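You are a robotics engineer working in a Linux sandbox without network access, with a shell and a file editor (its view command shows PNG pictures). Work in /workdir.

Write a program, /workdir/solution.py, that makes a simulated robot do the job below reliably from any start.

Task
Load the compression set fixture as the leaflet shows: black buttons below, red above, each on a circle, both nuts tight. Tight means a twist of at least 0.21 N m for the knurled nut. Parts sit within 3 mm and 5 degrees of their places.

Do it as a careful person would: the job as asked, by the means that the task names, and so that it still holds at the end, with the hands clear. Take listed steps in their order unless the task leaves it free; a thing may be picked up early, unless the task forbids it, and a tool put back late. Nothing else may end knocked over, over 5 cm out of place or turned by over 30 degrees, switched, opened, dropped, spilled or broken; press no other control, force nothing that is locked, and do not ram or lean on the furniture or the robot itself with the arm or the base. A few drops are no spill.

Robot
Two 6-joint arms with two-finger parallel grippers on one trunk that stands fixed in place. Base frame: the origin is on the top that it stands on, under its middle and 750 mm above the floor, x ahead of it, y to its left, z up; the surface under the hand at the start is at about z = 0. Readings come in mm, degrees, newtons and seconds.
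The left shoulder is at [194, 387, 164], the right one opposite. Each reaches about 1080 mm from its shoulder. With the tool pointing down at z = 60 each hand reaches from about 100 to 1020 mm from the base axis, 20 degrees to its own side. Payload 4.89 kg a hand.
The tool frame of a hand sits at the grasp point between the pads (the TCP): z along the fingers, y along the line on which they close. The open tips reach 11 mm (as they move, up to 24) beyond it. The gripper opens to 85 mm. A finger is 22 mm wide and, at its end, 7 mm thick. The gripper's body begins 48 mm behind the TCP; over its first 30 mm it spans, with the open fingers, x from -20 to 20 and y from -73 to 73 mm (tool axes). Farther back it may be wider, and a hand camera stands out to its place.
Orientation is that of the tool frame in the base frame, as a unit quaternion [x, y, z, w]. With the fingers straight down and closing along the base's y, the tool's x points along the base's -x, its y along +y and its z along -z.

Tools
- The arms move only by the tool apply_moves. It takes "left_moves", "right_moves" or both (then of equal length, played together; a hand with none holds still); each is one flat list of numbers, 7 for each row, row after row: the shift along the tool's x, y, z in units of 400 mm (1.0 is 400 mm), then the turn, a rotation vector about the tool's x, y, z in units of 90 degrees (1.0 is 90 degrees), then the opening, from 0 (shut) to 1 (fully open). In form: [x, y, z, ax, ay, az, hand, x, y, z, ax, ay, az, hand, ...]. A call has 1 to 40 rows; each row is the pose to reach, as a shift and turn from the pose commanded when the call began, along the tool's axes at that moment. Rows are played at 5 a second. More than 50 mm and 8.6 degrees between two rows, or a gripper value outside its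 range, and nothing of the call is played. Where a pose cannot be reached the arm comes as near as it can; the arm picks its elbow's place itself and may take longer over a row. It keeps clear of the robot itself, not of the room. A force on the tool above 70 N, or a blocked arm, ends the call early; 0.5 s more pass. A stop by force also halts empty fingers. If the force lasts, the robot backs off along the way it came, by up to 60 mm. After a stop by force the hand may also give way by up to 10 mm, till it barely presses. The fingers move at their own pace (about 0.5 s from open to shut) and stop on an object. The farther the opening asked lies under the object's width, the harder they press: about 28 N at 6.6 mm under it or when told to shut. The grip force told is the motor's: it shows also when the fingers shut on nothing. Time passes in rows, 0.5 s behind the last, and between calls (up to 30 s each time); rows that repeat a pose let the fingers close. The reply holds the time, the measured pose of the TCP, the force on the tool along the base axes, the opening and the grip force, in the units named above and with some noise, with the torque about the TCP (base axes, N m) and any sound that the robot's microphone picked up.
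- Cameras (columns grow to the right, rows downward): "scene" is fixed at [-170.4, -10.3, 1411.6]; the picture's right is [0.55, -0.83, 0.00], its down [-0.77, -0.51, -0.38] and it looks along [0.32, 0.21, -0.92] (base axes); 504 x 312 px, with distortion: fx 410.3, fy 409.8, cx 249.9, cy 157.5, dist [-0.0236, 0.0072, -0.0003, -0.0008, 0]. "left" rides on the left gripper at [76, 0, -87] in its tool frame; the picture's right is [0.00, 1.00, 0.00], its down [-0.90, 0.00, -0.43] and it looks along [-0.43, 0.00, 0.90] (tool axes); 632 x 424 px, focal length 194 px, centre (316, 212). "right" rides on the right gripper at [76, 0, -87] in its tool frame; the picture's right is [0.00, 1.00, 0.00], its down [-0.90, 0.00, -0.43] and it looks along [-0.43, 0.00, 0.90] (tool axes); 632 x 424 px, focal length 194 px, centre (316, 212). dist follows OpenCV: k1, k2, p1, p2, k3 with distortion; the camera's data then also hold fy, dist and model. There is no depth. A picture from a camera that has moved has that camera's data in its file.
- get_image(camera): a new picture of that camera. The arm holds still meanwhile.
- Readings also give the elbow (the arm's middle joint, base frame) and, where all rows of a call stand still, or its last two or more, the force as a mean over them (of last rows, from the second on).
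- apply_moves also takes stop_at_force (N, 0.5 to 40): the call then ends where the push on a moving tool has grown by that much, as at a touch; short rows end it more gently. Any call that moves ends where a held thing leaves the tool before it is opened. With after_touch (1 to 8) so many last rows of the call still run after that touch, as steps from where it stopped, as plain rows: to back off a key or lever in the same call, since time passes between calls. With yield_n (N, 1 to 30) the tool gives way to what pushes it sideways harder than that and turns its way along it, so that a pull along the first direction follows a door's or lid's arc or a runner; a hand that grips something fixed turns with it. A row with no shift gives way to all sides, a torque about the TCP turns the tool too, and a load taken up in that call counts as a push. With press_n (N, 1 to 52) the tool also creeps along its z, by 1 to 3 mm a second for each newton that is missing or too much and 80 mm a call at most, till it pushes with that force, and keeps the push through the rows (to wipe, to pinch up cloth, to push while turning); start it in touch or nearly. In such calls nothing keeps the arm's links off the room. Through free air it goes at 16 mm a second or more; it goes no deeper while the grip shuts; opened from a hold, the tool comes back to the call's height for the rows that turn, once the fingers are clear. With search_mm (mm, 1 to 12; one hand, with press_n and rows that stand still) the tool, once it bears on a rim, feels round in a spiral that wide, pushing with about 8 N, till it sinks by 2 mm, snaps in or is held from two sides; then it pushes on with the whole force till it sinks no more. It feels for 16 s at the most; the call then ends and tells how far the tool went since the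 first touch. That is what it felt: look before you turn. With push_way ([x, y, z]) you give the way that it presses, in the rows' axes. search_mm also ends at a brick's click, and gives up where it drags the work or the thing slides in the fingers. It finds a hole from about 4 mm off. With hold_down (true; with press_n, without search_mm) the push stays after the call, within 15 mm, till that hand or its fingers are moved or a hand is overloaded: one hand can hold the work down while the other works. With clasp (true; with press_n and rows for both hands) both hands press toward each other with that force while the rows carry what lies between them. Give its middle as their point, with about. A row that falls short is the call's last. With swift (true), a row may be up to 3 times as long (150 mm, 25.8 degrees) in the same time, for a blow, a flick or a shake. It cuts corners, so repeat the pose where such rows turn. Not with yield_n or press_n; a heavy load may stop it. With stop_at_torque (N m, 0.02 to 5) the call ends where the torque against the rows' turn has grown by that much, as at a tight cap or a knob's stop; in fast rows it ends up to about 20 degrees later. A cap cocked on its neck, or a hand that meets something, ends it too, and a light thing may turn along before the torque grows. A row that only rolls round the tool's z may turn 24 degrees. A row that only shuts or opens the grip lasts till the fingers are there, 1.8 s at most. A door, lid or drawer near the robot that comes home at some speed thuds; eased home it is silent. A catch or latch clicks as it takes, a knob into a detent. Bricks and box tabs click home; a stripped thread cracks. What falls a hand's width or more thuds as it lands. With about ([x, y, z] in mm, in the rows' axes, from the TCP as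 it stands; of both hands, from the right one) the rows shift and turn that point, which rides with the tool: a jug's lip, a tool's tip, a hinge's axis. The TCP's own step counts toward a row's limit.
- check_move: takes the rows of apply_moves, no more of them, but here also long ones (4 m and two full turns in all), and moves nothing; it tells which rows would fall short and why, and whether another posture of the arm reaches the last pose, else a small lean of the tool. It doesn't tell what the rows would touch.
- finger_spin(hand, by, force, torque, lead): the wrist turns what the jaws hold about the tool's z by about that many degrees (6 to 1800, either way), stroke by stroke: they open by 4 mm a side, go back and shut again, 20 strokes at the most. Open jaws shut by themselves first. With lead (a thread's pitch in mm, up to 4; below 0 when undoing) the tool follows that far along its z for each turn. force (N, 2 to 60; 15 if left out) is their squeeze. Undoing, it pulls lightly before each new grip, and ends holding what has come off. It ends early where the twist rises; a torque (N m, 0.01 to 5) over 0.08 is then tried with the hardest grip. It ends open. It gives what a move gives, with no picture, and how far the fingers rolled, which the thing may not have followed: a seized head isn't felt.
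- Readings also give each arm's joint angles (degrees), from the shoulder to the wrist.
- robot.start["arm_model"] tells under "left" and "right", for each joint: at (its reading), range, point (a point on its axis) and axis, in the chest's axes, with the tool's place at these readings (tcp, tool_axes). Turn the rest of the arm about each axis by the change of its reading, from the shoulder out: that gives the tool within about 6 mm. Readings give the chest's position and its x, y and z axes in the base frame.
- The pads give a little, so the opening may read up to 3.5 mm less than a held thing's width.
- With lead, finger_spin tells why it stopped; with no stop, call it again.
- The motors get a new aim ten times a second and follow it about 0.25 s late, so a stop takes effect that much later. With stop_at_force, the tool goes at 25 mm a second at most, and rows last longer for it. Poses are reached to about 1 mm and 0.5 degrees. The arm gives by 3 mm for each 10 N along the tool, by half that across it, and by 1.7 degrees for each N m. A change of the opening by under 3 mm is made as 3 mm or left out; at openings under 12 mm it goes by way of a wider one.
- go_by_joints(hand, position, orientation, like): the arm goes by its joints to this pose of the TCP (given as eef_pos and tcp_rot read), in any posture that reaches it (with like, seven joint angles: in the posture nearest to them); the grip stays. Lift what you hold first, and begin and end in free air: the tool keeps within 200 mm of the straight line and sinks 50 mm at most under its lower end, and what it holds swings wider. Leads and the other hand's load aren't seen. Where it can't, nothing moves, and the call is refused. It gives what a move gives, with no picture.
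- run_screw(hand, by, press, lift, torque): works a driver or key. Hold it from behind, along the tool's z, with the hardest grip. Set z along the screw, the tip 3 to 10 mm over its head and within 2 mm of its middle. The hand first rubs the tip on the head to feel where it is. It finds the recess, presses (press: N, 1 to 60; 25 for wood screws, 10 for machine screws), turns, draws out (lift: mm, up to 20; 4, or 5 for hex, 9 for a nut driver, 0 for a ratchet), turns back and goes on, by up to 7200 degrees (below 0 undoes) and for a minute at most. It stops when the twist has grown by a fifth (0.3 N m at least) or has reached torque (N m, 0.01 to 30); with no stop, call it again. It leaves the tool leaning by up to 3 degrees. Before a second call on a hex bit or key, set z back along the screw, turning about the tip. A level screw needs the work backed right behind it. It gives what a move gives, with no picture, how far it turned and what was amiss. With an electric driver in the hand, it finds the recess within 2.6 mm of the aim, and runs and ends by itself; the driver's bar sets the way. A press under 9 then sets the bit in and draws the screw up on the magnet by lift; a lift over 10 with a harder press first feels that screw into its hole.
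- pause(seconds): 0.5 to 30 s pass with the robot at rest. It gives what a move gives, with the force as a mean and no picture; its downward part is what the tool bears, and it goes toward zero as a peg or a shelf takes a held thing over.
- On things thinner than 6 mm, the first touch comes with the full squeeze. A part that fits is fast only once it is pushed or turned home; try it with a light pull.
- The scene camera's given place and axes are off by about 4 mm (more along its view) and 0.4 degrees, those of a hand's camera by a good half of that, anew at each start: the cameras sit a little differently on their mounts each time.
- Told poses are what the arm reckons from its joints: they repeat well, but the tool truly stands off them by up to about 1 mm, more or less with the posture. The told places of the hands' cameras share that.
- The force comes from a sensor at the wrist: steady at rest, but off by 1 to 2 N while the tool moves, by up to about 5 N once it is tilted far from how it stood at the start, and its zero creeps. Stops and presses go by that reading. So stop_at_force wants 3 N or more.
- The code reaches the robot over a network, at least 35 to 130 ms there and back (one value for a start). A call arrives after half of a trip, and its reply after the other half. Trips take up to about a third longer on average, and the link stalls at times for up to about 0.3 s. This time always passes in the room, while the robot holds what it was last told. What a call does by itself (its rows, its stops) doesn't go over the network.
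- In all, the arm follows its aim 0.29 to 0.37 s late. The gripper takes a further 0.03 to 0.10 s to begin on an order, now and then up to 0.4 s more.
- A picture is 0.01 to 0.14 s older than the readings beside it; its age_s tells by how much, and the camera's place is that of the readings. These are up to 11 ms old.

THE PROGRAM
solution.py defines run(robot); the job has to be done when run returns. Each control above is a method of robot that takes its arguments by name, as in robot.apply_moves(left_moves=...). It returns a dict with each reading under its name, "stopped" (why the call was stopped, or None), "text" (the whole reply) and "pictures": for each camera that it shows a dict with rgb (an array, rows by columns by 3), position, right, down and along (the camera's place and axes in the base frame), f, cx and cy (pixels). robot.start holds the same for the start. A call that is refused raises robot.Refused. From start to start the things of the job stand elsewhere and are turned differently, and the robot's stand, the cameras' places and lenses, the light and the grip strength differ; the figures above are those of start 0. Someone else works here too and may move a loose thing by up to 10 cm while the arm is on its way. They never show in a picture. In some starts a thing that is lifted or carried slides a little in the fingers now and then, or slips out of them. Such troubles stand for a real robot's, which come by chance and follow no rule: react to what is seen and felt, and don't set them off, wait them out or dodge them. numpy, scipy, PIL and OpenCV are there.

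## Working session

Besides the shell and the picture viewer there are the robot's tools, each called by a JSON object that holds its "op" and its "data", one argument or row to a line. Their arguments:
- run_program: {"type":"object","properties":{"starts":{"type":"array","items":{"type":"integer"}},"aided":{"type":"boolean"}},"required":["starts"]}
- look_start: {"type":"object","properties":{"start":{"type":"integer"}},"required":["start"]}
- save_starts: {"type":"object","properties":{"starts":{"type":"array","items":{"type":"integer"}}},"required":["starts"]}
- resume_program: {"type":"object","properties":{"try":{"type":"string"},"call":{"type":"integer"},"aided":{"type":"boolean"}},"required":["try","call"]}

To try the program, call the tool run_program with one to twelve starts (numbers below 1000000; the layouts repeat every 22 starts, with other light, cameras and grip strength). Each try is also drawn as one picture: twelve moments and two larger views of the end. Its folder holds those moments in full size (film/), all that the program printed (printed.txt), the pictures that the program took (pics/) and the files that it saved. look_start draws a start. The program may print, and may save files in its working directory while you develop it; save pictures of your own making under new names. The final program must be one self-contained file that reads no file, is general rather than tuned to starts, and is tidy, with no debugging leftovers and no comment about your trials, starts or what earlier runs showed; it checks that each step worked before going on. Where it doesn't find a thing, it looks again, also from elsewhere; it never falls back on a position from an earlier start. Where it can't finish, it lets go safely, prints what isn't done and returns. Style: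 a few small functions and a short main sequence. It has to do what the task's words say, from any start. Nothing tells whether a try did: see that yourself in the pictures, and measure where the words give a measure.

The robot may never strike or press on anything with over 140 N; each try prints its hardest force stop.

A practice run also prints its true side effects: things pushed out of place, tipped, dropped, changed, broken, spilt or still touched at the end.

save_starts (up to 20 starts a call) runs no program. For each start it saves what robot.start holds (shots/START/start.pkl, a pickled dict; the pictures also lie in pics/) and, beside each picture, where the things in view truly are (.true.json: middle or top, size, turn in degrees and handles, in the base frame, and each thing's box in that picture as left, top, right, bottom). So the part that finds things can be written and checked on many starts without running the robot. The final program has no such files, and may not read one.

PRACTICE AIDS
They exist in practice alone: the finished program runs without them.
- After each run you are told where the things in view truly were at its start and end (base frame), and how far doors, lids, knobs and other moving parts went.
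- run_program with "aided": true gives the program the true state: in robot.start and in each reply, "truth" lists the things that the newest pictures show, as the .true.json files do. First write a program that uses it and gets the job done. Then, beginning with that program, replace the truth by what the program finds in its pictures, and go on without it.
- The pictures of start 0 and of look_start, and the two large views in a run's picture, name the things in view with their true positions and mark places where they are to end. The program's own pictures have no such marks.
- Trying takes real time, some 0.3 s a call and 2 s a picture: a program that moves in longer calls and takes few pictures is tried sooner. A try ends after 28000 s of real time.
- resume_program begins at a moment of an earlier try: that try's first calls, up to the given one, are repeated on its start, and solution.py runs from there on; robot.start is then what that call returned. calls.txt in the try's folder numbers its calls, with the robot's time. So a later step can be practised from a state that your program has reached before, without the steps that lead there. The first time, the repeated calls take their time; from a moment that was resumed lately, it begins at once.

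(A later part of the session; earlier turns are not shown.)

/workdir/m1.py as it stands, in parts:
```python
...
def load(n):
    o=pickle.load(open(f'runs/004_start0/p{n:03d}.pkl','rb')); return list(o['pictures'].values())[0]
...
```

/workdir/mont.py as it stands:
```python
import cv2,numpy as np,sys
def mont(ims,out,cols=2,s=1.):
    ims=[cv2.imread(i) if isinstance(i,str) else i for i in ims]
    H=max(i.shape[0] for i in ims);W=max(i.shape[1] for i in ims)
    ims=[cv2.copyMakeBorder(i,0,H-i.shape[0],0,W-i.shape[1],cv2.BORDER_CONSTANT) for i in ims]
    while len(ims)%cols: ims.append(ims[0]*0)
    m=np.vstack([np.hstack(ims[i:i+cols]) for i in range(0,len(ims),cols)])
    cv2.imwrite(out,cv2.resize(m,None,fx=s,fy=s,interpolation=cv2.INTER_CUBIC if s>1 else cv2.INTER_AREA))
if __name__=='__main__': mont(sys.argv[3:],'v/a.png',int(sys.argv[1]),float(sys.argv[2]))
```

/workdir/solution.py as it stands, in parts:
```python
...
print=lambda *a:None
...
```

{"op": "run_program", "data": {
  "starts": [11,12,13,14,15,16,17,18,19,20,21],
  "aided": true
}}

```text
start 11: the program ran to its end; ended at 42 s after 31 calls; force stops 0; side effects: none; picture: runs/006_start11/film.png
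truly, at the start (base frame, mm): fixture base middle [250.0, 276.0, 34.0], turned -169.0 degrees; set button middle [235.0, 381.0, 6.0], turned -152.0 degrees; set button middle [368.0, 179.0, 6.0], turned -117.0 degrees; set button middle [256.0, 63.0, 6.0], turned -77.0 degrees; spacer ring middle [392.0, 405.0, 5.0], turned 49.0 degrees; spacer ring middle [394.0, 265.0, 5.0], turned -70.0 degrees; platen middle [253.0, 604.0, 18.0], turned -76.0 degrees; set button middle [476.0, 73.0, 6.0], turned -49.0 degrees; set button middle [405.0, 100.0, 6.0], turned 14.0 degrees; set button middle [311.0, 141.0, 6.0], turned 114.0 degrees; spacer ring middle [627.0, 207.0, 5.0], turned -30.0 degrees; spacer ring middle [303.0, 365.0, 5.0], turned -70.0 degrees; platen middle [346.0, 628.0, 18.0], turned -76.0 degrees; knurled nut middle [273.0, 439.0, 9.0], turned -128.0 degrees; knurled nut middle [460.0, 228.0, 9.0], turned -108.0 degrees; plate rest middle [300.0, 616.0, 7.0], turned -76.0 degrees
truly, at the end (base frame, mm): fixture base middle [250.0, 276.0, 34.0], turned -169.0 degrees; set button middle [235.0, 381.0, 6.0], turned -152.0 degrees; set button middle [368.0, 179.0, 6.0], turned -117.0 degrees; set button middle [256.0, 63.0, 6.0], turned -77.0 degrees; spacer ring middle [392.0, 405.0, 5.0], turned 49.0 degrees; spacer ring middle [394.0, 265.0, 5.0], turned -70.0 degrees; platen middle [253.0, 604.0, 18.0], turned -76.0 degrees; set button middle [476.0, 73.0, 6.0], turned -49.0 degrees; set button middle [405.0, 100.0, 6.0], turned 14.0 degrees; set button middle [311.0, 141.0, 6.0], turned 114.0 degrees; spacer ring middle [627.0, 207.0, 5.0], turned -30.0 degrees; spacer ring middle [303.0, 365.0, 5.0], turned -70.0 degrees; platen middle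 [346.0, 628.0, 18.0], turned -76.0 degrees; knurled nut middle [273.0, 439.0, 9.0], turned -128.0 degrees; knurled nut middle [460.0, 228.0, 9.0], turned -108.0 degrees; leaflet middle [600.0, 452.0, 133.0], turned -90.0 degrees

start 12: the program ran to its end; ended at 43 s after 31 calls; force stops 0; side effects: none; picture: runs/006_start12/film.png
truly, at the start (base frame, mm): fixture base middle [150.0, 72.0, 34.0], turned 88.0 degrees; set button middle [230.0, -57.0, 6.0], turned 67.0 degrees; set button middle [426.0, 8.0, 6.0], turned -158.0 degrees; set button middle [316.0, 43.0, 6.0], turned 65.0 degrees; spacer ring middle [232.0, 273.0, 5.0], turned -75.0 degrees; spacer ring middle [303.0, 282.0, 5.0], turned 63.0 degrees; platen middle [262.0, 559.0, 18.0], turned -123.0 degrees; set button middle [189.0, 355.0, 6.0], turned 31.0 degrees; set button middle [264.0, 201.0, 6.0], turned 138.0 degrees; set button middle [324.0, 182.0, 6.0], turned -163.0 degrees; spacer ring middle [365.0, 126.0, 5.0], turned -166.0 degrees; spacer ring middle [389.0, 56.0, 5.0], turned -89.0 degrees; platen middle [343.0, 507.0, 18.0], turned -123.0 degrees; knurled nut middle [126.0, 228.0, 9.0], turned 49.0 degrees; knurled nut middle [308.0, 373.0, 9.0], turned 46.0 degrees; leaflet middle [597.0, 286.0, 133.0], turned -90.0 degrees
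truly, at the end (base frame, mm): fixture base middle [150.0, 72.0, 34.0], turned 88.0 degrees; set button middle [230.0, -57.0, 6.0], turned 67.0 degrees; set button middle [426.0, 8.0, 6.0], turned -158.0 degrees; set button middle [316.0, 43.0, 6.0], turned 65.0 degrees; spacer ring middle [232.0, 273.0, 5.0], turned -75.0 degrees; spacer ring middle [303.0, 282.0, 5.0], turned 63.0 degrees; platen middle [262.0, 559.0, 18.0], turned -123.0 degrees; set button middle [189.0, 355.0, 6.0], turned 31.0 degrees; set button middle [264.0, 201.0, 6.0], turned 138.0 degrees; set button middle [324.0, 182.0, 6.0], turned -163.0 degrees; spacer ring middle [365.0, 126.0, 5.0], turned -166.0 degrees; spacer ring middle [389.0, 56.0, 5.0], turned -89.0 degrees; platen middle [343.0, 507.0, 18.0], turned -123.0 degrees; knurled nut middle [126.0, 228.0, 9.0], turned 49.0 degrees; knurled nut middle [308.0, 373.0, 9.0], turned 46.0 degrees; leaflet middle [597.0, 286.0, 133.0], turned -90.0 degrees

start 13: the program ran to its end; ended at 41 s after 31 calls; force stops 0; side effects: none; picture: runs/006_start13/film.png
truly, at the start (base frame, mm): fixture base middle [295.0, 373.0, 34.0], turned 105.0 degrees; set button middle [314.0, 203.0, 6.0], turned -132.0 degrees; set button middle [194.0, 230.0, 6.0], turned -96.0 degrees; set button middle [159.0, 313.0, 6.0], turned -131.0 degrees; spacer ring middle [327.0, 124.0, 5.0], turned -19.0 degrees; spacer ring middle [515.0, 2.0, 5.0], turned -103.0 degrees; platen middle [221.0, 625.0, 18.0], turned -92.0 degrees; set button middle [275.0, 38.0, 6.0], turned -154.0 degrees; set button middle [444.0, 316.0, 6.0], turned -149.0 degrees; set button middle [413.0, 231.0, 6.0], turned 171.0 degrees; spacer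 ring middle [111.0, 126.0, 5.0], turned 111.0 degrees; spacer ring middle [367.0, 63.0, 5.0], turned -84.0 degrees; platen middle [317.0, 622.0, 18.0], turned -92.0 degrees; knurled nut middle [422.0, 609.0, 9.0], turned -19.0 degrees; knurled nut middle [405.0, 381.0, 9.0], turned -160.0 degrees; rubber charge middle [380.0, -52.0, 6.0], turned -94.0 degrees
truly, at the end (base frame, mm): fixture base middle [295.0, 373.0, 34.0], turned 105.0 degrees; set button middle [314.0, 203.0, 6.0], turned -132.0 degrees; set button middle [194.0, 230.0, 6.0], turned -96.0 degrees; set button middle [159.0, 313.0, 6.0], turned -131.0 degrees; spacer ring middle [327.0, 124.0, 5.0], turned -19.0 degrees; spacer ring middle [515.0, 2.0, 5.0], turned -103.0 degrees; platen middle [221.0, 625.0, 18.0], turned -92.0 degrees; set button middle [275.0, 38.0, 6.0], turned -154.0 degrees; set button middle [444.0, 316.0, 6.0], turned -149.0 degrees; set button middle [413.0, 231.0, 6.0], turned 171.0 degrees; spacer ring middle [111.0, 126.0, 5.0], turned 111.0 degrees; spacer ring middle [367.0, 63.0, 5.0], turned -84.0 degrees; platen middle [317.0, 622.0, 18.0], turned -92.0 degrees; knurled nut middle [422.0, 609.0, 9.0], turned -19.0 degrees; knurled nut middle [405.0, 381.0, 9.0], turned -160.0 degrees; leaflet middle [608.0, 378.0, 133.0], turned -92.0 degrees

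start 14: the program ran to its end; ended at 43 s after 31 calls; force stops 0; side effects: none; picture: runs/006_start14/film.png
truly, at the start (base frame, mm): fixture base middle [290.0, 345.0, 34.0], turned -90.0 degrees; set button middle [67.0, 275.0, 6.0], turned -99.0 degrees; set button middle [405.0, 108.0, 6.0], turned 35.0 degrees; set button middle [394.0, 228.0, 6.0], turned 150.0 degrees; spacer ring middle [213.0, 74.0, 5.0], turned -157.0 degrees; spacer ring middle [44.0, 106.0, 5.0], turned 75.0 degrees; platen middle [279.0, 638.0, 18.0], turned -126.0 degrees; set button middle [399.0, 394.0, 6.0], turned 34.0 degrees; set button middle [364.0, 164.0, 6.0], turned 122.0 degrees; set button middle [414.0, 19.0, 6.0], turned 71.0 degrees; spacer ring middle [184.0, 322.0, 5.0], turned 49.0 degrees; spacer ring middle [505.0, 37.0, 5.0], turned -4.0 degrees; platen middle [356.0, 581.0, 18.0], turned -126.0 degrees; knurled nut middle [550.0, 154.0, 9.0], turned 137.0 degrees; knurled nut middle [278.0, 184.0, 9.0], turned -25.0 degrees; leaflet middle [551.0, 472.0, 133.0], turned -90.0 degrees
truly, at the end (base frame, mm): fixture base middle [290.0, 345.0, 34.0], turned -90.0 degrees; set button middle [67.0, 275.0, 6.0], turned -99.0 degrees; set button middle [405.0, 108.0, 6.0], turned 35.0 degrees; set button middle [394.0, 228.0, 6.0], turned 150.0 degrees; spacer ring middle [213.0, 74.0, 5.0], turned -157.0 degrees; spacer ring middle [44.0, 106.0, 5.0], turned 75.0 degrees; platen middle [279.0, 638.0, 18.0], turned -126.0 degrees; set button middle [399.0, 394.0, 6.0], turned 34.0 degrees; set button middle [364.0, 164.0, 6.0], turned 122.0 degrees; set button middle [414.0, 19.0, 6.0], turned 71.0 degrees; spacer ring middle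 [184.0, 322.0, 5.0], turned 49.0 degrees; spacer ring middle [505.0, 37.0, 5.0], turned -4.0 degrees; platen middle [356.0, 581.0, 18.0], turned -126.0 degrees; knurled nut middle [550.0, 154.0, 9.0], turned 137.0 degrees; knurled nut middle [278.0, 184.0, 9.0], turned -25.0 degrees; leaflet middle [551.0, 472.0, 133.0], turned -90.0 degrees

start 15: the program ran to its end; ended at 41 s after 31 calls; force stops 0; side effects: none; picture: runs/006_start15/film.png
truly, at the start (base frame, mm): fixture base middle [240.0, 206.0, 34.0], turned 96.0 degrees; set button middle [128.0, -68.0, 6.0], turned -62.0 degrees; set button middle [327.0, 178.0, 6.0], turned -71.0 degrees; set button middle [382.0, 115.0, 6.0], turned -166.0 degrees; spacer ring middle [291.0, 58.0, 5.0], turned 80.0 degrees; spacer ring middle [544.0, 66.0, 5.0], turned 103.0 degrees; platen middle [244.0, 610.0, 18.0], turned -116.0 degrees; set button middle [107.0, 295.0, 6.0], turned -117.0 degrees; set button middle [357.0, 260.0, 6.0], turned -48.0 degrees; set button middle [347.0, 40.0, 6.0], turned 96.0 degrees; spacer ring middle [377.0, 173.0, 5.0], turned 178.0 degrees; spacer ring middle [455.0, 186.0, 5.0], turned -39.0 degrees; platen middle [330.0, 568.0, 18.0], turned -116.0 degrees; knurled nut middle [404.0, 371.0, 9.0], turned -45.0 degrees; knurled nut middle [439.0, 500.0, 9.0], turned -98.0 degrees; plate rest middle [287.0, 589.0, 7.0], turned -116.0 degrees
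truly, at the end (base frame, mm): fixture base middle [240.0, 206.0, 34.0], turned 96.0 degrees; set button middle [128.0, -68.0, 6.0], turned -62.0 degrees; set button middle [327.0, 178.0, 6.0], turned -71.0 degrees; set button middle [382.0, 115.0, 6.0], turned -166.0 degrees; spacer ring middle [291.0, 58.0, 5.0], turned 80.0 degrees; spacer ring middle [544.0, 66.0, 5.0], turned 103.0 degrees; platen middle [244.0, 610.0, 18.0], turned -116.0 degrees; set button middle [107.0, 295.0, 6.0], turned -117.0 degrees; set button middle [357.0, 260.0, 6.0], turned -48.0 degrees; set button middle [347.0, 40.0, 6.0], turned 96.0 degrees; spacer ring middle [377.0, 173.0, 5.0], turned 178.0 degrees; spacer ring middle [455.0, 186.0, 5.0], turned -39.0 degrees; platen middle [330.0, 568.0, 18.0], turned -116.0 degrees; knurled nut middle [404.0, 371.0, 9.0], turned -45.0 degrees; knurled nut middle [439.0, 500.0, 9.0], turned -98.0 degrees; leaflet middle [593.0, 332.0, 133.0], turned -89.0 degrees

start 16: the program ran to its end; ended at 40 s after 31 calls; force stops 0; side effects: none; picture: runs/006_start16/film.png
truly, at the start (base frame, mm): fixture base middle [290.0, 245.0, 34.0], turned -90.0 degrees; set button middle [441.0, 150.0, 6.0], turned -31.0 degrees; set button middle [452.0, 48.0, 6.0], turned 94.0 degrees; set button middle [169.0, -34.0, 6.0], turned -87.0 degrees; spacer ring middle [219.0, 79.0, 5.0], turned 28.0 degrees; platen middle [306.0, 508.0, 18.0], turned -78.0 degrees; set button middle [402.0, 257.0, 6.0], turned -26.0 degrees; set button middle [310.0, 72.0, 6.0], turned 180.0 degrees; set button middle [151.0, 199.0, 6.0], turned 130.0 degrees; spacer ring middle [416.0, 373.0, 5.0], turned 93.0 degrees; spacer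 ring middle [99.0, -50.0, 5.0], turned 130.0 degrees; platen middle [399.0, 528.0, 18.0], turned -78.0 degrees; knurled nut middle [224.0, 21.0, 9.0], turned -58.0 degrees; knurled nut middle [539.0, -24.0, 9.0], turned -167.0 degrees; plate rest middle [353.0, 518.0, 7.0], turned -78.0 degrees; leaflet middle [595.0, 263.0, 133.0], turned -90.0 degrees
truly, at the end (base frame, mm): fixture base middle [290.0, 245.0, 34.0], turned -90.0 degrees; set button middle [441.0, 150.0, 6.0], turned -31.0 degrees; set button middle [452.0, 48.0, 6.0], turned 94.0 degrees; set button middle [169.0, -34.0, 6.0], turned -87.0 degrees; spacer ring middle [219.0, 79.0, 5.0], turned 28.0 degrees; spacer ring middle [177.0, 346.0, 5.0], turned 31.0 degrees; platen middle [306.0, 508.0, 18.0], turned -78.0 degrees; set button middle [402.0, 257.0, 6.0], turned -26.0 degrees; set button middle [310.0, 72.0, 6.0], turned 180.0 degrees; set button middle [151.0, 199.0, 6.0], turned 130.0 degrees; spacer ring middle [416.0, 373.0, 5.0], turned 93.0 degrees; platen middle [399.0, 528.0, 18.0], turned -78.0 degrees; knurled nut middle [224.0, 21.0, 9.0], turned -58.0 degrees; knurled nut middle [539.0, -24.0, 9.0], turned -167.0 degrees; leaflet middle [595.0, 263.0, 133.0], turned -90.0 degrees; plate rest middle [353.0, 518.0, 7.0], turned -78.0 degrees

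start 17: the program ran to its end; ended at 40 s after 31 calls; force stops 0; side effects: none; picture: runs/006_start17/film.png
truly, at the start (base frame, mm): fixture base middle [311.0, 358.0, 34.0], turned -96.0 degrees; set button middle [214.0, 283.0, 6.0], turned 16.0 degrees; set button middle [475.0, 84.0, 6.0], turned -9.0 degrees; set button middle [255.0, 204.0, 6.0], turned 145.0 degrees; spacer ring middle [458.0, 206.0, 5.0], turned 1.0 degrees; spacer ring middle [446.0, 467.0, 5.0], turned -148.0 degrees; platen middle [253.0, 647.0, 18.0], turned -124.0 degrees; set button middle [318.0, 29.0, 6.0], turned 164.0 degrees; set button middle [535.0, 36.0, 6.0], turned 23.0 degrees; set button middle [240.0, 140.0, 6.0], turned 112.0 degrees; spacer ring middle [83.0, 90.0, 5.0], turned -136.0 degrees; spacer ring middle [292.0, 109.0, 5.0], turned -34.0 degrees; platen middle [333.0, 593.0, 18.0], turned -124.0 degrees; knurled nut middle [435.0, 367.0, 9.0], turned 121.0 degrees; knurled nut middle [199.0, 442.0, 9.0], turned -122.0 degrees; rubber charge middle [380.0, -52.0, 6.0], turned -94.0 degrees
truly, at the end (base frame, mm): fixture base middle [311.0, 358.0, 34.0], turned -96.0 degrees; set button middle [214.0, 283.0, 6.0], turned 16.0 degrees; set button middle [475.0, 84.0, 6.0], turned -9.0 degrees; set button middle [255.0, 204.0, 6.0], turned 145.0 degrees; spacer ring middle [458.0, 206.0, 5.0], turned 1.0 degrees; spacer ring middle [446.0, 467.0, 5.0], turned -148.0 degrees; platen middle [253.0, 647.0, 18.0], turned -124.0 degrees; set button middle [318.0, 29.0, 6.0], turned 164.0 degrees; set button middle [535.0, 36.0, 6.0], turned 23.0 degrees; set button middle [240.0, 140.0, 6.0], turned 112.0 degrees; spacer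 ring middle [292.0, 109.0, 5.0], turned -34.0 degrees; platen middle [333.0, 593.0, 18.0], turned -124.0 degrees; knurled nut middle [435.0, 367.0, 9.0], turned 121.0 degrees; knurled nut middle [199.0, 442.0, 9.0], turned -122.0 degrees; leaflet middle [595.0, 370.0, 133.0], turned -88.0 degrees; inner tube middle [310.0, -29.0, 12.0], turned -90.0 degrees

start 18: the program ran to its end; ended at 44 s after 31 calls; force stops 0; side effects: none; picture: runs/006_start18/film.png
truly, at the start (base frame, mm): fixture base middle [290.0, 345.0, 34.0], turned -90.0 degrees; set button middle [321.0, 183.0, 6.0], turned 178.0 degrees; set button middle [523.0, 57.0, 6.0], turned 89.0 degrees; set button middle [283.0, 128.0, 6.0], turned -8.0 degrees; spacer ring middle [216.0, 440.0, 5.0], turned -105.0 degrees; spacer ring middle [104.0, 187.0, 5.0], turned 69.0 degrees; platen middle [273.0, 567.0, 18.0], turned -93.0 degrees; set button middle [385.0, 91.0, 6.0], turned -90.0 degrees; set button middle [175.0, 84.0, 6.0], turned -130.0 degrees; set button middle [441.0, 6.0, 6.0], turned -45.0 degrees; spacer ring middle [179.0, 391.0, 5.0], turned 116.0 degrees; spacer ring middle [375.0, 143.0, 5.0], turned -78.0 degrees; platen middle [368.0, 562.0, 18.0], turned -93.0 degrees; knurled nut middle [172.0, 310.0, 9.0], turned -75.0 degrees; knurled nut middle [215.0, 167.0, 9.0], turned -19.0 degrees; rubber charge middle [380.0, -52.0, 6.0], turned -94.0 degrees
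truly, at the end (base frame, mm): fixture base middle [290.0, 345.0, 34.0], turned -90.0 degrees; set button middle [321.0, 183.0, 6.0], turned 178.0 degrees; set button middle [523.0, 57.0, 6.0], turned 89.0 degrees; set button middle [283.0, 128.0, 6.0], turned -8.0 degrees; spacer ring middle [216.0, 440.0, 5.0], turned -105.0 degrees; spacer ring middle [104.0, 187.0, 5.0], turned 69.0 degrees; platen middle [273.0, 567.0, 18.0], turned -93.0 degrees; set button middle [385.0, 91.0, 6.0], turned -90.0 degrees; set button middle [175.0, 84.0, 6.0], turned -130.0 degrees; set button middle [441.0, 6.0, 6.0], turned -45.0 degrees; spacer ring middle [179.0, 391.0, 5.0], turned 116.0 degrees; spacer ring middle [375.0, 143.0, 5.0], turned -78.0 degrees; platen middle [368.0, 562.0, 18.0], turned -93.0 degrees; knurled nut middle [172.0, 310.0, 9.0], turned -75.0 degrees; knurled nut middle [215.0, 167.0, 9.0], turned -19.0 degrees; leaflet middle [573.0, 451.0, 133.0], turned -84.0 degrees

start 19: the program ran to its end; ended at 41 s after 31 calls; force stops 0; side effects: none; picture: runs/006_start19/film.png
truly, at the start (base frame, mm): fixture base middle [290.0, 345.0, 34.0], turned -90.0 degrees; set button middle [125.0, 320.0, 6.0], turned 176.0 degrees; set button middle [370.0, 262.0, 6.0], turned -60.0 degrees; set button middle [135.0, 196.0, 6.0], turned -105.0 degrees; spacer ring middle [467.0, 350.0, 5.0], turned -166.0 degrees; spacer ring middle [522.0, 12.0, 5.0], turned -97.0 degrees; platen middle [291.0, 643.0, 18.0], turned -109.0 degrees; set button middle [299.0, 61.0, 6.0], turned 109.0 degrees; set button middle [388.0, 138.0, 6.0], turned -60.0 degrees; set button middle [348.0, 87.0, 6.0], turned -88.0 degrees; spacer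 ring middle [162.0, 371.0, 5.0], turned 158.0 degrees; spacer ring middle [128.0, 98.0, 5.0], turned -100.0 degrees; platen middle [382.0, 612.0, 18.0], turned -109.0 degrees; knurled nut middle [316.0, 177.0, 9.0], turned -111.0 degrees; knurled nut middle [409.0, 425.0, 9.0], turned 17.0 degrees; rubber charge middle [380.0, -52.0, 6.0], turned -94.0 degrees
truly, at the end (base frame, mm): fixture base middle [290.0, 345.0, 34.0], turned -90.0 degrees; set button middle [125.0, 320.0, 6.0], turned 176.0 degrees; set button middle [370.0, 262.0, 6.0], turned -60.0 degrees; set button middle [135.0, 196.0, 6.0], turned -105.0 degrees; spacer ring middle [467.0, 350.0, 5.0], turned -166.0 degrees; spacer ring middle [522.0, 12.0, 5.0], turned -97.0 degrees; platen middle [291.0, 643.0, 18.0], turned -109.0 degrees; set button middle [299.0, 61.0, 6.0], turned 109.0 degrees; set button middle [388.0, 138.0, 6.0], turned -60.0 degrees; set button middle [348.0, 87.0, 6.0], turned -88.0 degrees; spacer ring middle [162.0, 371.0, 5.0], turned 158.0 degrees; spacer ring middle [128.0, 98.0, 5.0], turned -100.0 degrees; platen middle [382.0, 612.0, 18.0], turned -109.0 degrees; knurled nut middle [316.0, 177.0, 9.0], turned -111.0 degrees; knurled nut middle [409.0, 425.0, 9.0], turned 17.0 degrees; leaflet middle [605.0, 413.0, 133.0], turned -91.0 degrees

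start 20: the program ran to its end; ended at 44 s after 31 calls; force stops 0; side effects: none; picture: runs/006_start20/film.png
truly, at the start (base frame, mm): fixture base middle [290.0, 345.0, 34.0], turned -90.0 degrees; set button middle [196.0, 64.0, 6.0], turned -71.0 degrees; set button middle [374.0, 219.0, 6.0], turned -54.0 degrees; set button middle [453.0, 237.0, 6.0], turned -1.0 degrees; spacer ring middle [120.0, 300.0, 5.0], turned -163.0 degrees; spacer ring middle [184.0, 408.0, 5.0], turned -71.0 degrees; platen middle [262.0, 568.0, 18.0], turned -74.0 degrees; set button middle [384.0, 444.0, 6.0], turned 60.0 degrees; set button middle [187.0, 267.0, 6.0], turned -55.0 degrees; set button middle [123.0, 145.0, 6.0], turned -104.0 degrees; spacer ring middle [471.0, 323.0, 5.0], turned -74.0 degrees; spacer ring middle [321.0, 79.0, 5.0], turned 63.0 degrees; platen middle [354.0, 594.0, 18.0], turned -74.0 degrees; knurled nut middle [162.0, 352.0, 9.0], turned -70.0 degrees; knurled nut middle [439.0, 614.0, 9.0], turned -85.0 degrees; inner tube middle [310.0, -29.0, 12.0], turned -90.0 degrees
truly, at the end (base frame, mm): fixture base middle [290.0, 345.0, 34.0], turned -90.0 degrees; set button middle [196.0, 64.0, 6.0], turned -71.0 degrees; set button middle [374.0, 219.0, 6.0], turned -54.0 degrees; set button middle [453.0, 237.0, 6.0], turned -1.0 degrees; spacer ring middle [120.0, 300.0, 5.0], turned -163.0 degrees; spacer ring middle [184.0, 408.0, 5.0], turned -71.0 degrees; platen middle [262.0, 568.0, 18.0], turned -74.0 degrees; set button middle [384.0, 444.0, 6.0], turned 60.0 degrees; set button middle [187.0, 267.0, 6.0], turned -55.0 degrees; set button middle [123.0, 145.0, 6.0], turned -104.0 degrees; spacer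 ring middle [471.0, 323.0, 5.0], turned -74.0 degrees; spacer ring middle [321.0, 79.0, 5.0], turned 63.0 degrees; platen middle [354.0, 594.0, 18.0], turned -74.0 degrees; knurled nut middle [162.0, 352.0, 9.0], turned -70.0 degrees; knurled nut middle [439.0, 614.0, 9.0], turned -85.0 degrees; leaflet middle [602.0, 412.0, 133.0], turned -89.0 degrees

start 21: the program ran to its end; ended at 43 s after 31 calls; force stops 0; side effects: none; picture: runs/006_start21/film.png
truly, at the start (base frame, mm): fixture base middle [290.0, 245.0, 34.0], turned -90.0 degrees; set button middle [180.0, 77.0, 6.0], turned 99.0 degrees; set button middle [160.0, 313.0, 6.0], turned 48.0 degrees; set button middle [349.0, 85.0, 6.0], turned 3.0 degrees; spacer ring middle [468.0, 287.0, 5.0], turned -62.0 degrees; spacer ring middle [270.0, 112.0, 5.0], turned -146.0 degrees; platen middle [332.0, 507.0, 18.0], turned -91.0 degrees; set button middle [400.0, 238.0, 6.0], turned -35.0 degrees; set button middle [372.0, 311.0, 6.0], turned -149.0 degrees; set button middle [303.0, -52.0, 6.0], turned 47.0 degrees; spacer ring middle [271.0, 408.0, 5.0], turned -9.0 degrees; spacer ring middle [419.0, 136.0, 5.0], turned 64.0 degrees; platen middle [428.0, 506.0, 18.0], turned -91.0 degrees; knurled nut middle [265.0, 41.0, 9.0], turned -71.0 degrees; knurled nut middle [191.0, 448.0, 9.0], turned -137.0 degrees; leaflet middle [612.0, 197.0, 133.0], turned -90.0 degrees
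truly, at the end (base frame, mm): fixture base middle [290.0, 245.0, 34.0], turned -90.0 degrees; set button middle [180.0, 77.0, 6.0], turned 99.0 degrees; set button middle [160.0, 313.0, 6.0], turned 48.0 degrees; set button middle [349.0, 85.0, 6.0], turned 3.0 degrees; spacer ring middle [468.0, 287.0, 5.0], turned -62.0 degrees; spacer ring middle [270.0, 112.0, 5.0], turned -146.0 degrees; platen middle [332.0, 507.0, 18.0], turned -91.0 degrees; set button middle [400.0, 238.0, 6.0], turned -35.0 degrees; set button middle [372.0, 311.0, 6.0], turned -149.0 degrees; set button middle [303.0, -52.0, 6.0], turned 47.0 degrees; spacer ring middle [271.0, 408.0, 5.0], turned -9.0 degrees; spacer ring middle [419.0, 136.0, 5.0], turned 64.0 degrees; platen middle [428.0, 506.0, 18.0], turned -91.0 degrees; knurled nut middle [265.0, 41.0, 9.0], turned -71.0 degrees; knurled nut middle [191.0, 448.0, 9.0], turned -137.0 degrees; leaflet middle [612.0, 197.0, 133.0], turned -90.0 degrees
```

```bash
cd /workdir; cat > ds.py <<'E'
import pickle,numpy as np,glob
def survey(s): return pickle.load(open(f'runs/00{5 if s<11 else 6}_start{s}/data.pkl','rb'))
def truth(s):
    seen={}
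    for d in survey(s):
        for t in d['truth']: seen[(t['name'],tuple(t['centre']))]=t
    return list(seen.values())
E
python3 -c "
from ds import *
from scipy.spatial.transform import Rotation as Rot
np.set_printoptions(suppress=True,precision=2)
def boxd(p,t):
    a=np.radians(t['yaw']); d=np.array(p[:2])-t['centre'][:2]; u=abs(np.array([d[0]*np.cos(a)+d[1]*np.sin(a),-d[0]*np.sin(a)+d[1]*np.cos(a)]))-np.array(t['size'][:2])/2
    return np.linalg.norm(np.maximum(u,0))
for s in range(22):
    T=truth(s); sm=[t for t in T if t['name'] in('set button','spacer ring','knurled nut')]
    L=[t for t in T if t['name']=='leaflet']; B=[t for t in T if t['name'] in('fixture base','platen','plate rest')]
    P=np.array([t['centre'][:2] for t in sm]); D=np.linalg.norm(P[:,None]-P,axis=2)+np.eye(len(P))*999
    k=min(sm,key=lambda t:boxd(t['centre'],L[0]))
    print(s,len(sm),len(L),'leaf',round(boxd(k['centre'],L[0])),k['centre'][:2],'box',round(min(boxd(p,b) for p in P for b in B)),'pair',round(D.min()),'rL',np.sort(np.linalg.norm(P-[60,420],axis=1))[:3].round(),'pole',np.linalg.norm(P,axis=1).min().round())
for d in survey(3):
    R=Rot.from_quat(d['rot']).as_matrix(); print(R.T@(d['pic']['position']-d['pos']))
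from mont import mont
mont([d['pic']['rgb'][...,::-1] for d in survey(3)]+[survey(11)[3]['pic']['rgb'][...,::-1]],'v/a.png',3)
"
```

```text
0 12 1 leaf 77 [466.0, -18.0] box 54 pair 54 rL [162. 176. 282.] pole 172.0
1 12 1 leaf 54 [456.0, 346.0] box 44 pair 52 rL [207. 259. 275.] pole 233.0
2 12 1 leaf 43 [521.0, 16.0] box 34 pair 73 rL [140. 204. 316.] pole 167.0
3 12 1 leaf 57 [442.0, 404.0] box 38 pair 64 rL [120. 131. 151.] pole 86.0
4 12 1 leaf 45 [400.0, 298.0] box 37 pair 55 rL [119. 235. 246.] pole 140.0
5 12 1 leaf 85 [423.0, 307.0] box 33 pair 54 rL [144. 171. 199.] pole 152.0
6 12 1 leaf 37 [459.0, 454.0] box 48 pair 52 rL [164. 214. 328.] pole 216.0
7 12 1 leaf 61 [579.0, 130.0] box 56 pair 52 rL [106. 273. 344.] pole 206.0
8 12 1 leaf 45 [583.0, 12.0] box 58 pair 66 rL [336. 344. 350.] pole 144.0
9 12 1 leaf 53 [448.0, 215.0] box 44 pair 69 rL [138. 227. 286.] pole 161.0
10 12 1 leaf 52 [453.0, 243.0] box 52 pair 51 rL [149. 187. 227.] pole 123.0
11 12 1 leaf 35 [627.0, 207.0] box 37 pair 69 rL [179. 214. 249.] pole 264.0
12 12 1 leaf 101 [426.0, 8.0] box 42 pair 61 rL [144. 203. 226.] pole 237.0
13 12 1 leaf 65 [444.0, 316.0] box 68 pair 73 rL [146. 232. 298.] pole 168.0
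14 12 1 leaf 56 [399.0, 394.0] box 61 pair 69 rL [145. 158. 314.] pole 115.0
15 12 1 leaf 44 [455.0, 186.0] box 44 pair 50 rL [134. 337. 347.] pole 145.0
16 12 1 leaf 47 [452.0, 48.0] box 61 pair 58 rL [138. 239. 359.] pole 111.0
17 12 1 leaf 46 [458.0, 206.0] box 49 pair 61 rL [141. 206. 291.] pole 122.0
18 12 1 leaf 153 [375.0, 143.0] box 34 pair 53 rL [122. 157. 157.] pole 194.0
19 12 1 leaf 40 [467.0, 350.0] box 40 pair 55 rL [113. 119. 236.] pole 161.0
20 12 1 leaf 36 [471.0, 323.0] box 50 pair 60 rL [123. 125. 134.] pole 190.0
21 12 1 leaf 48 [468.0, 287.0] box 33 pair 71 rL [134. 146. 211.] pole 196.0
[ 74.81   0.21 -85.25]
[ 74.89   0.38 -85.75]
[ 74.94  -0.53 -85.6 ]
[ 76.52   0.6  -87.65]
[ 76.8   0.3 -87.4]
[ 76.6   0.5 -87.5]
[ 76.63   0.68 -87.26]
[ 76.73   0.68 -87.64]
```

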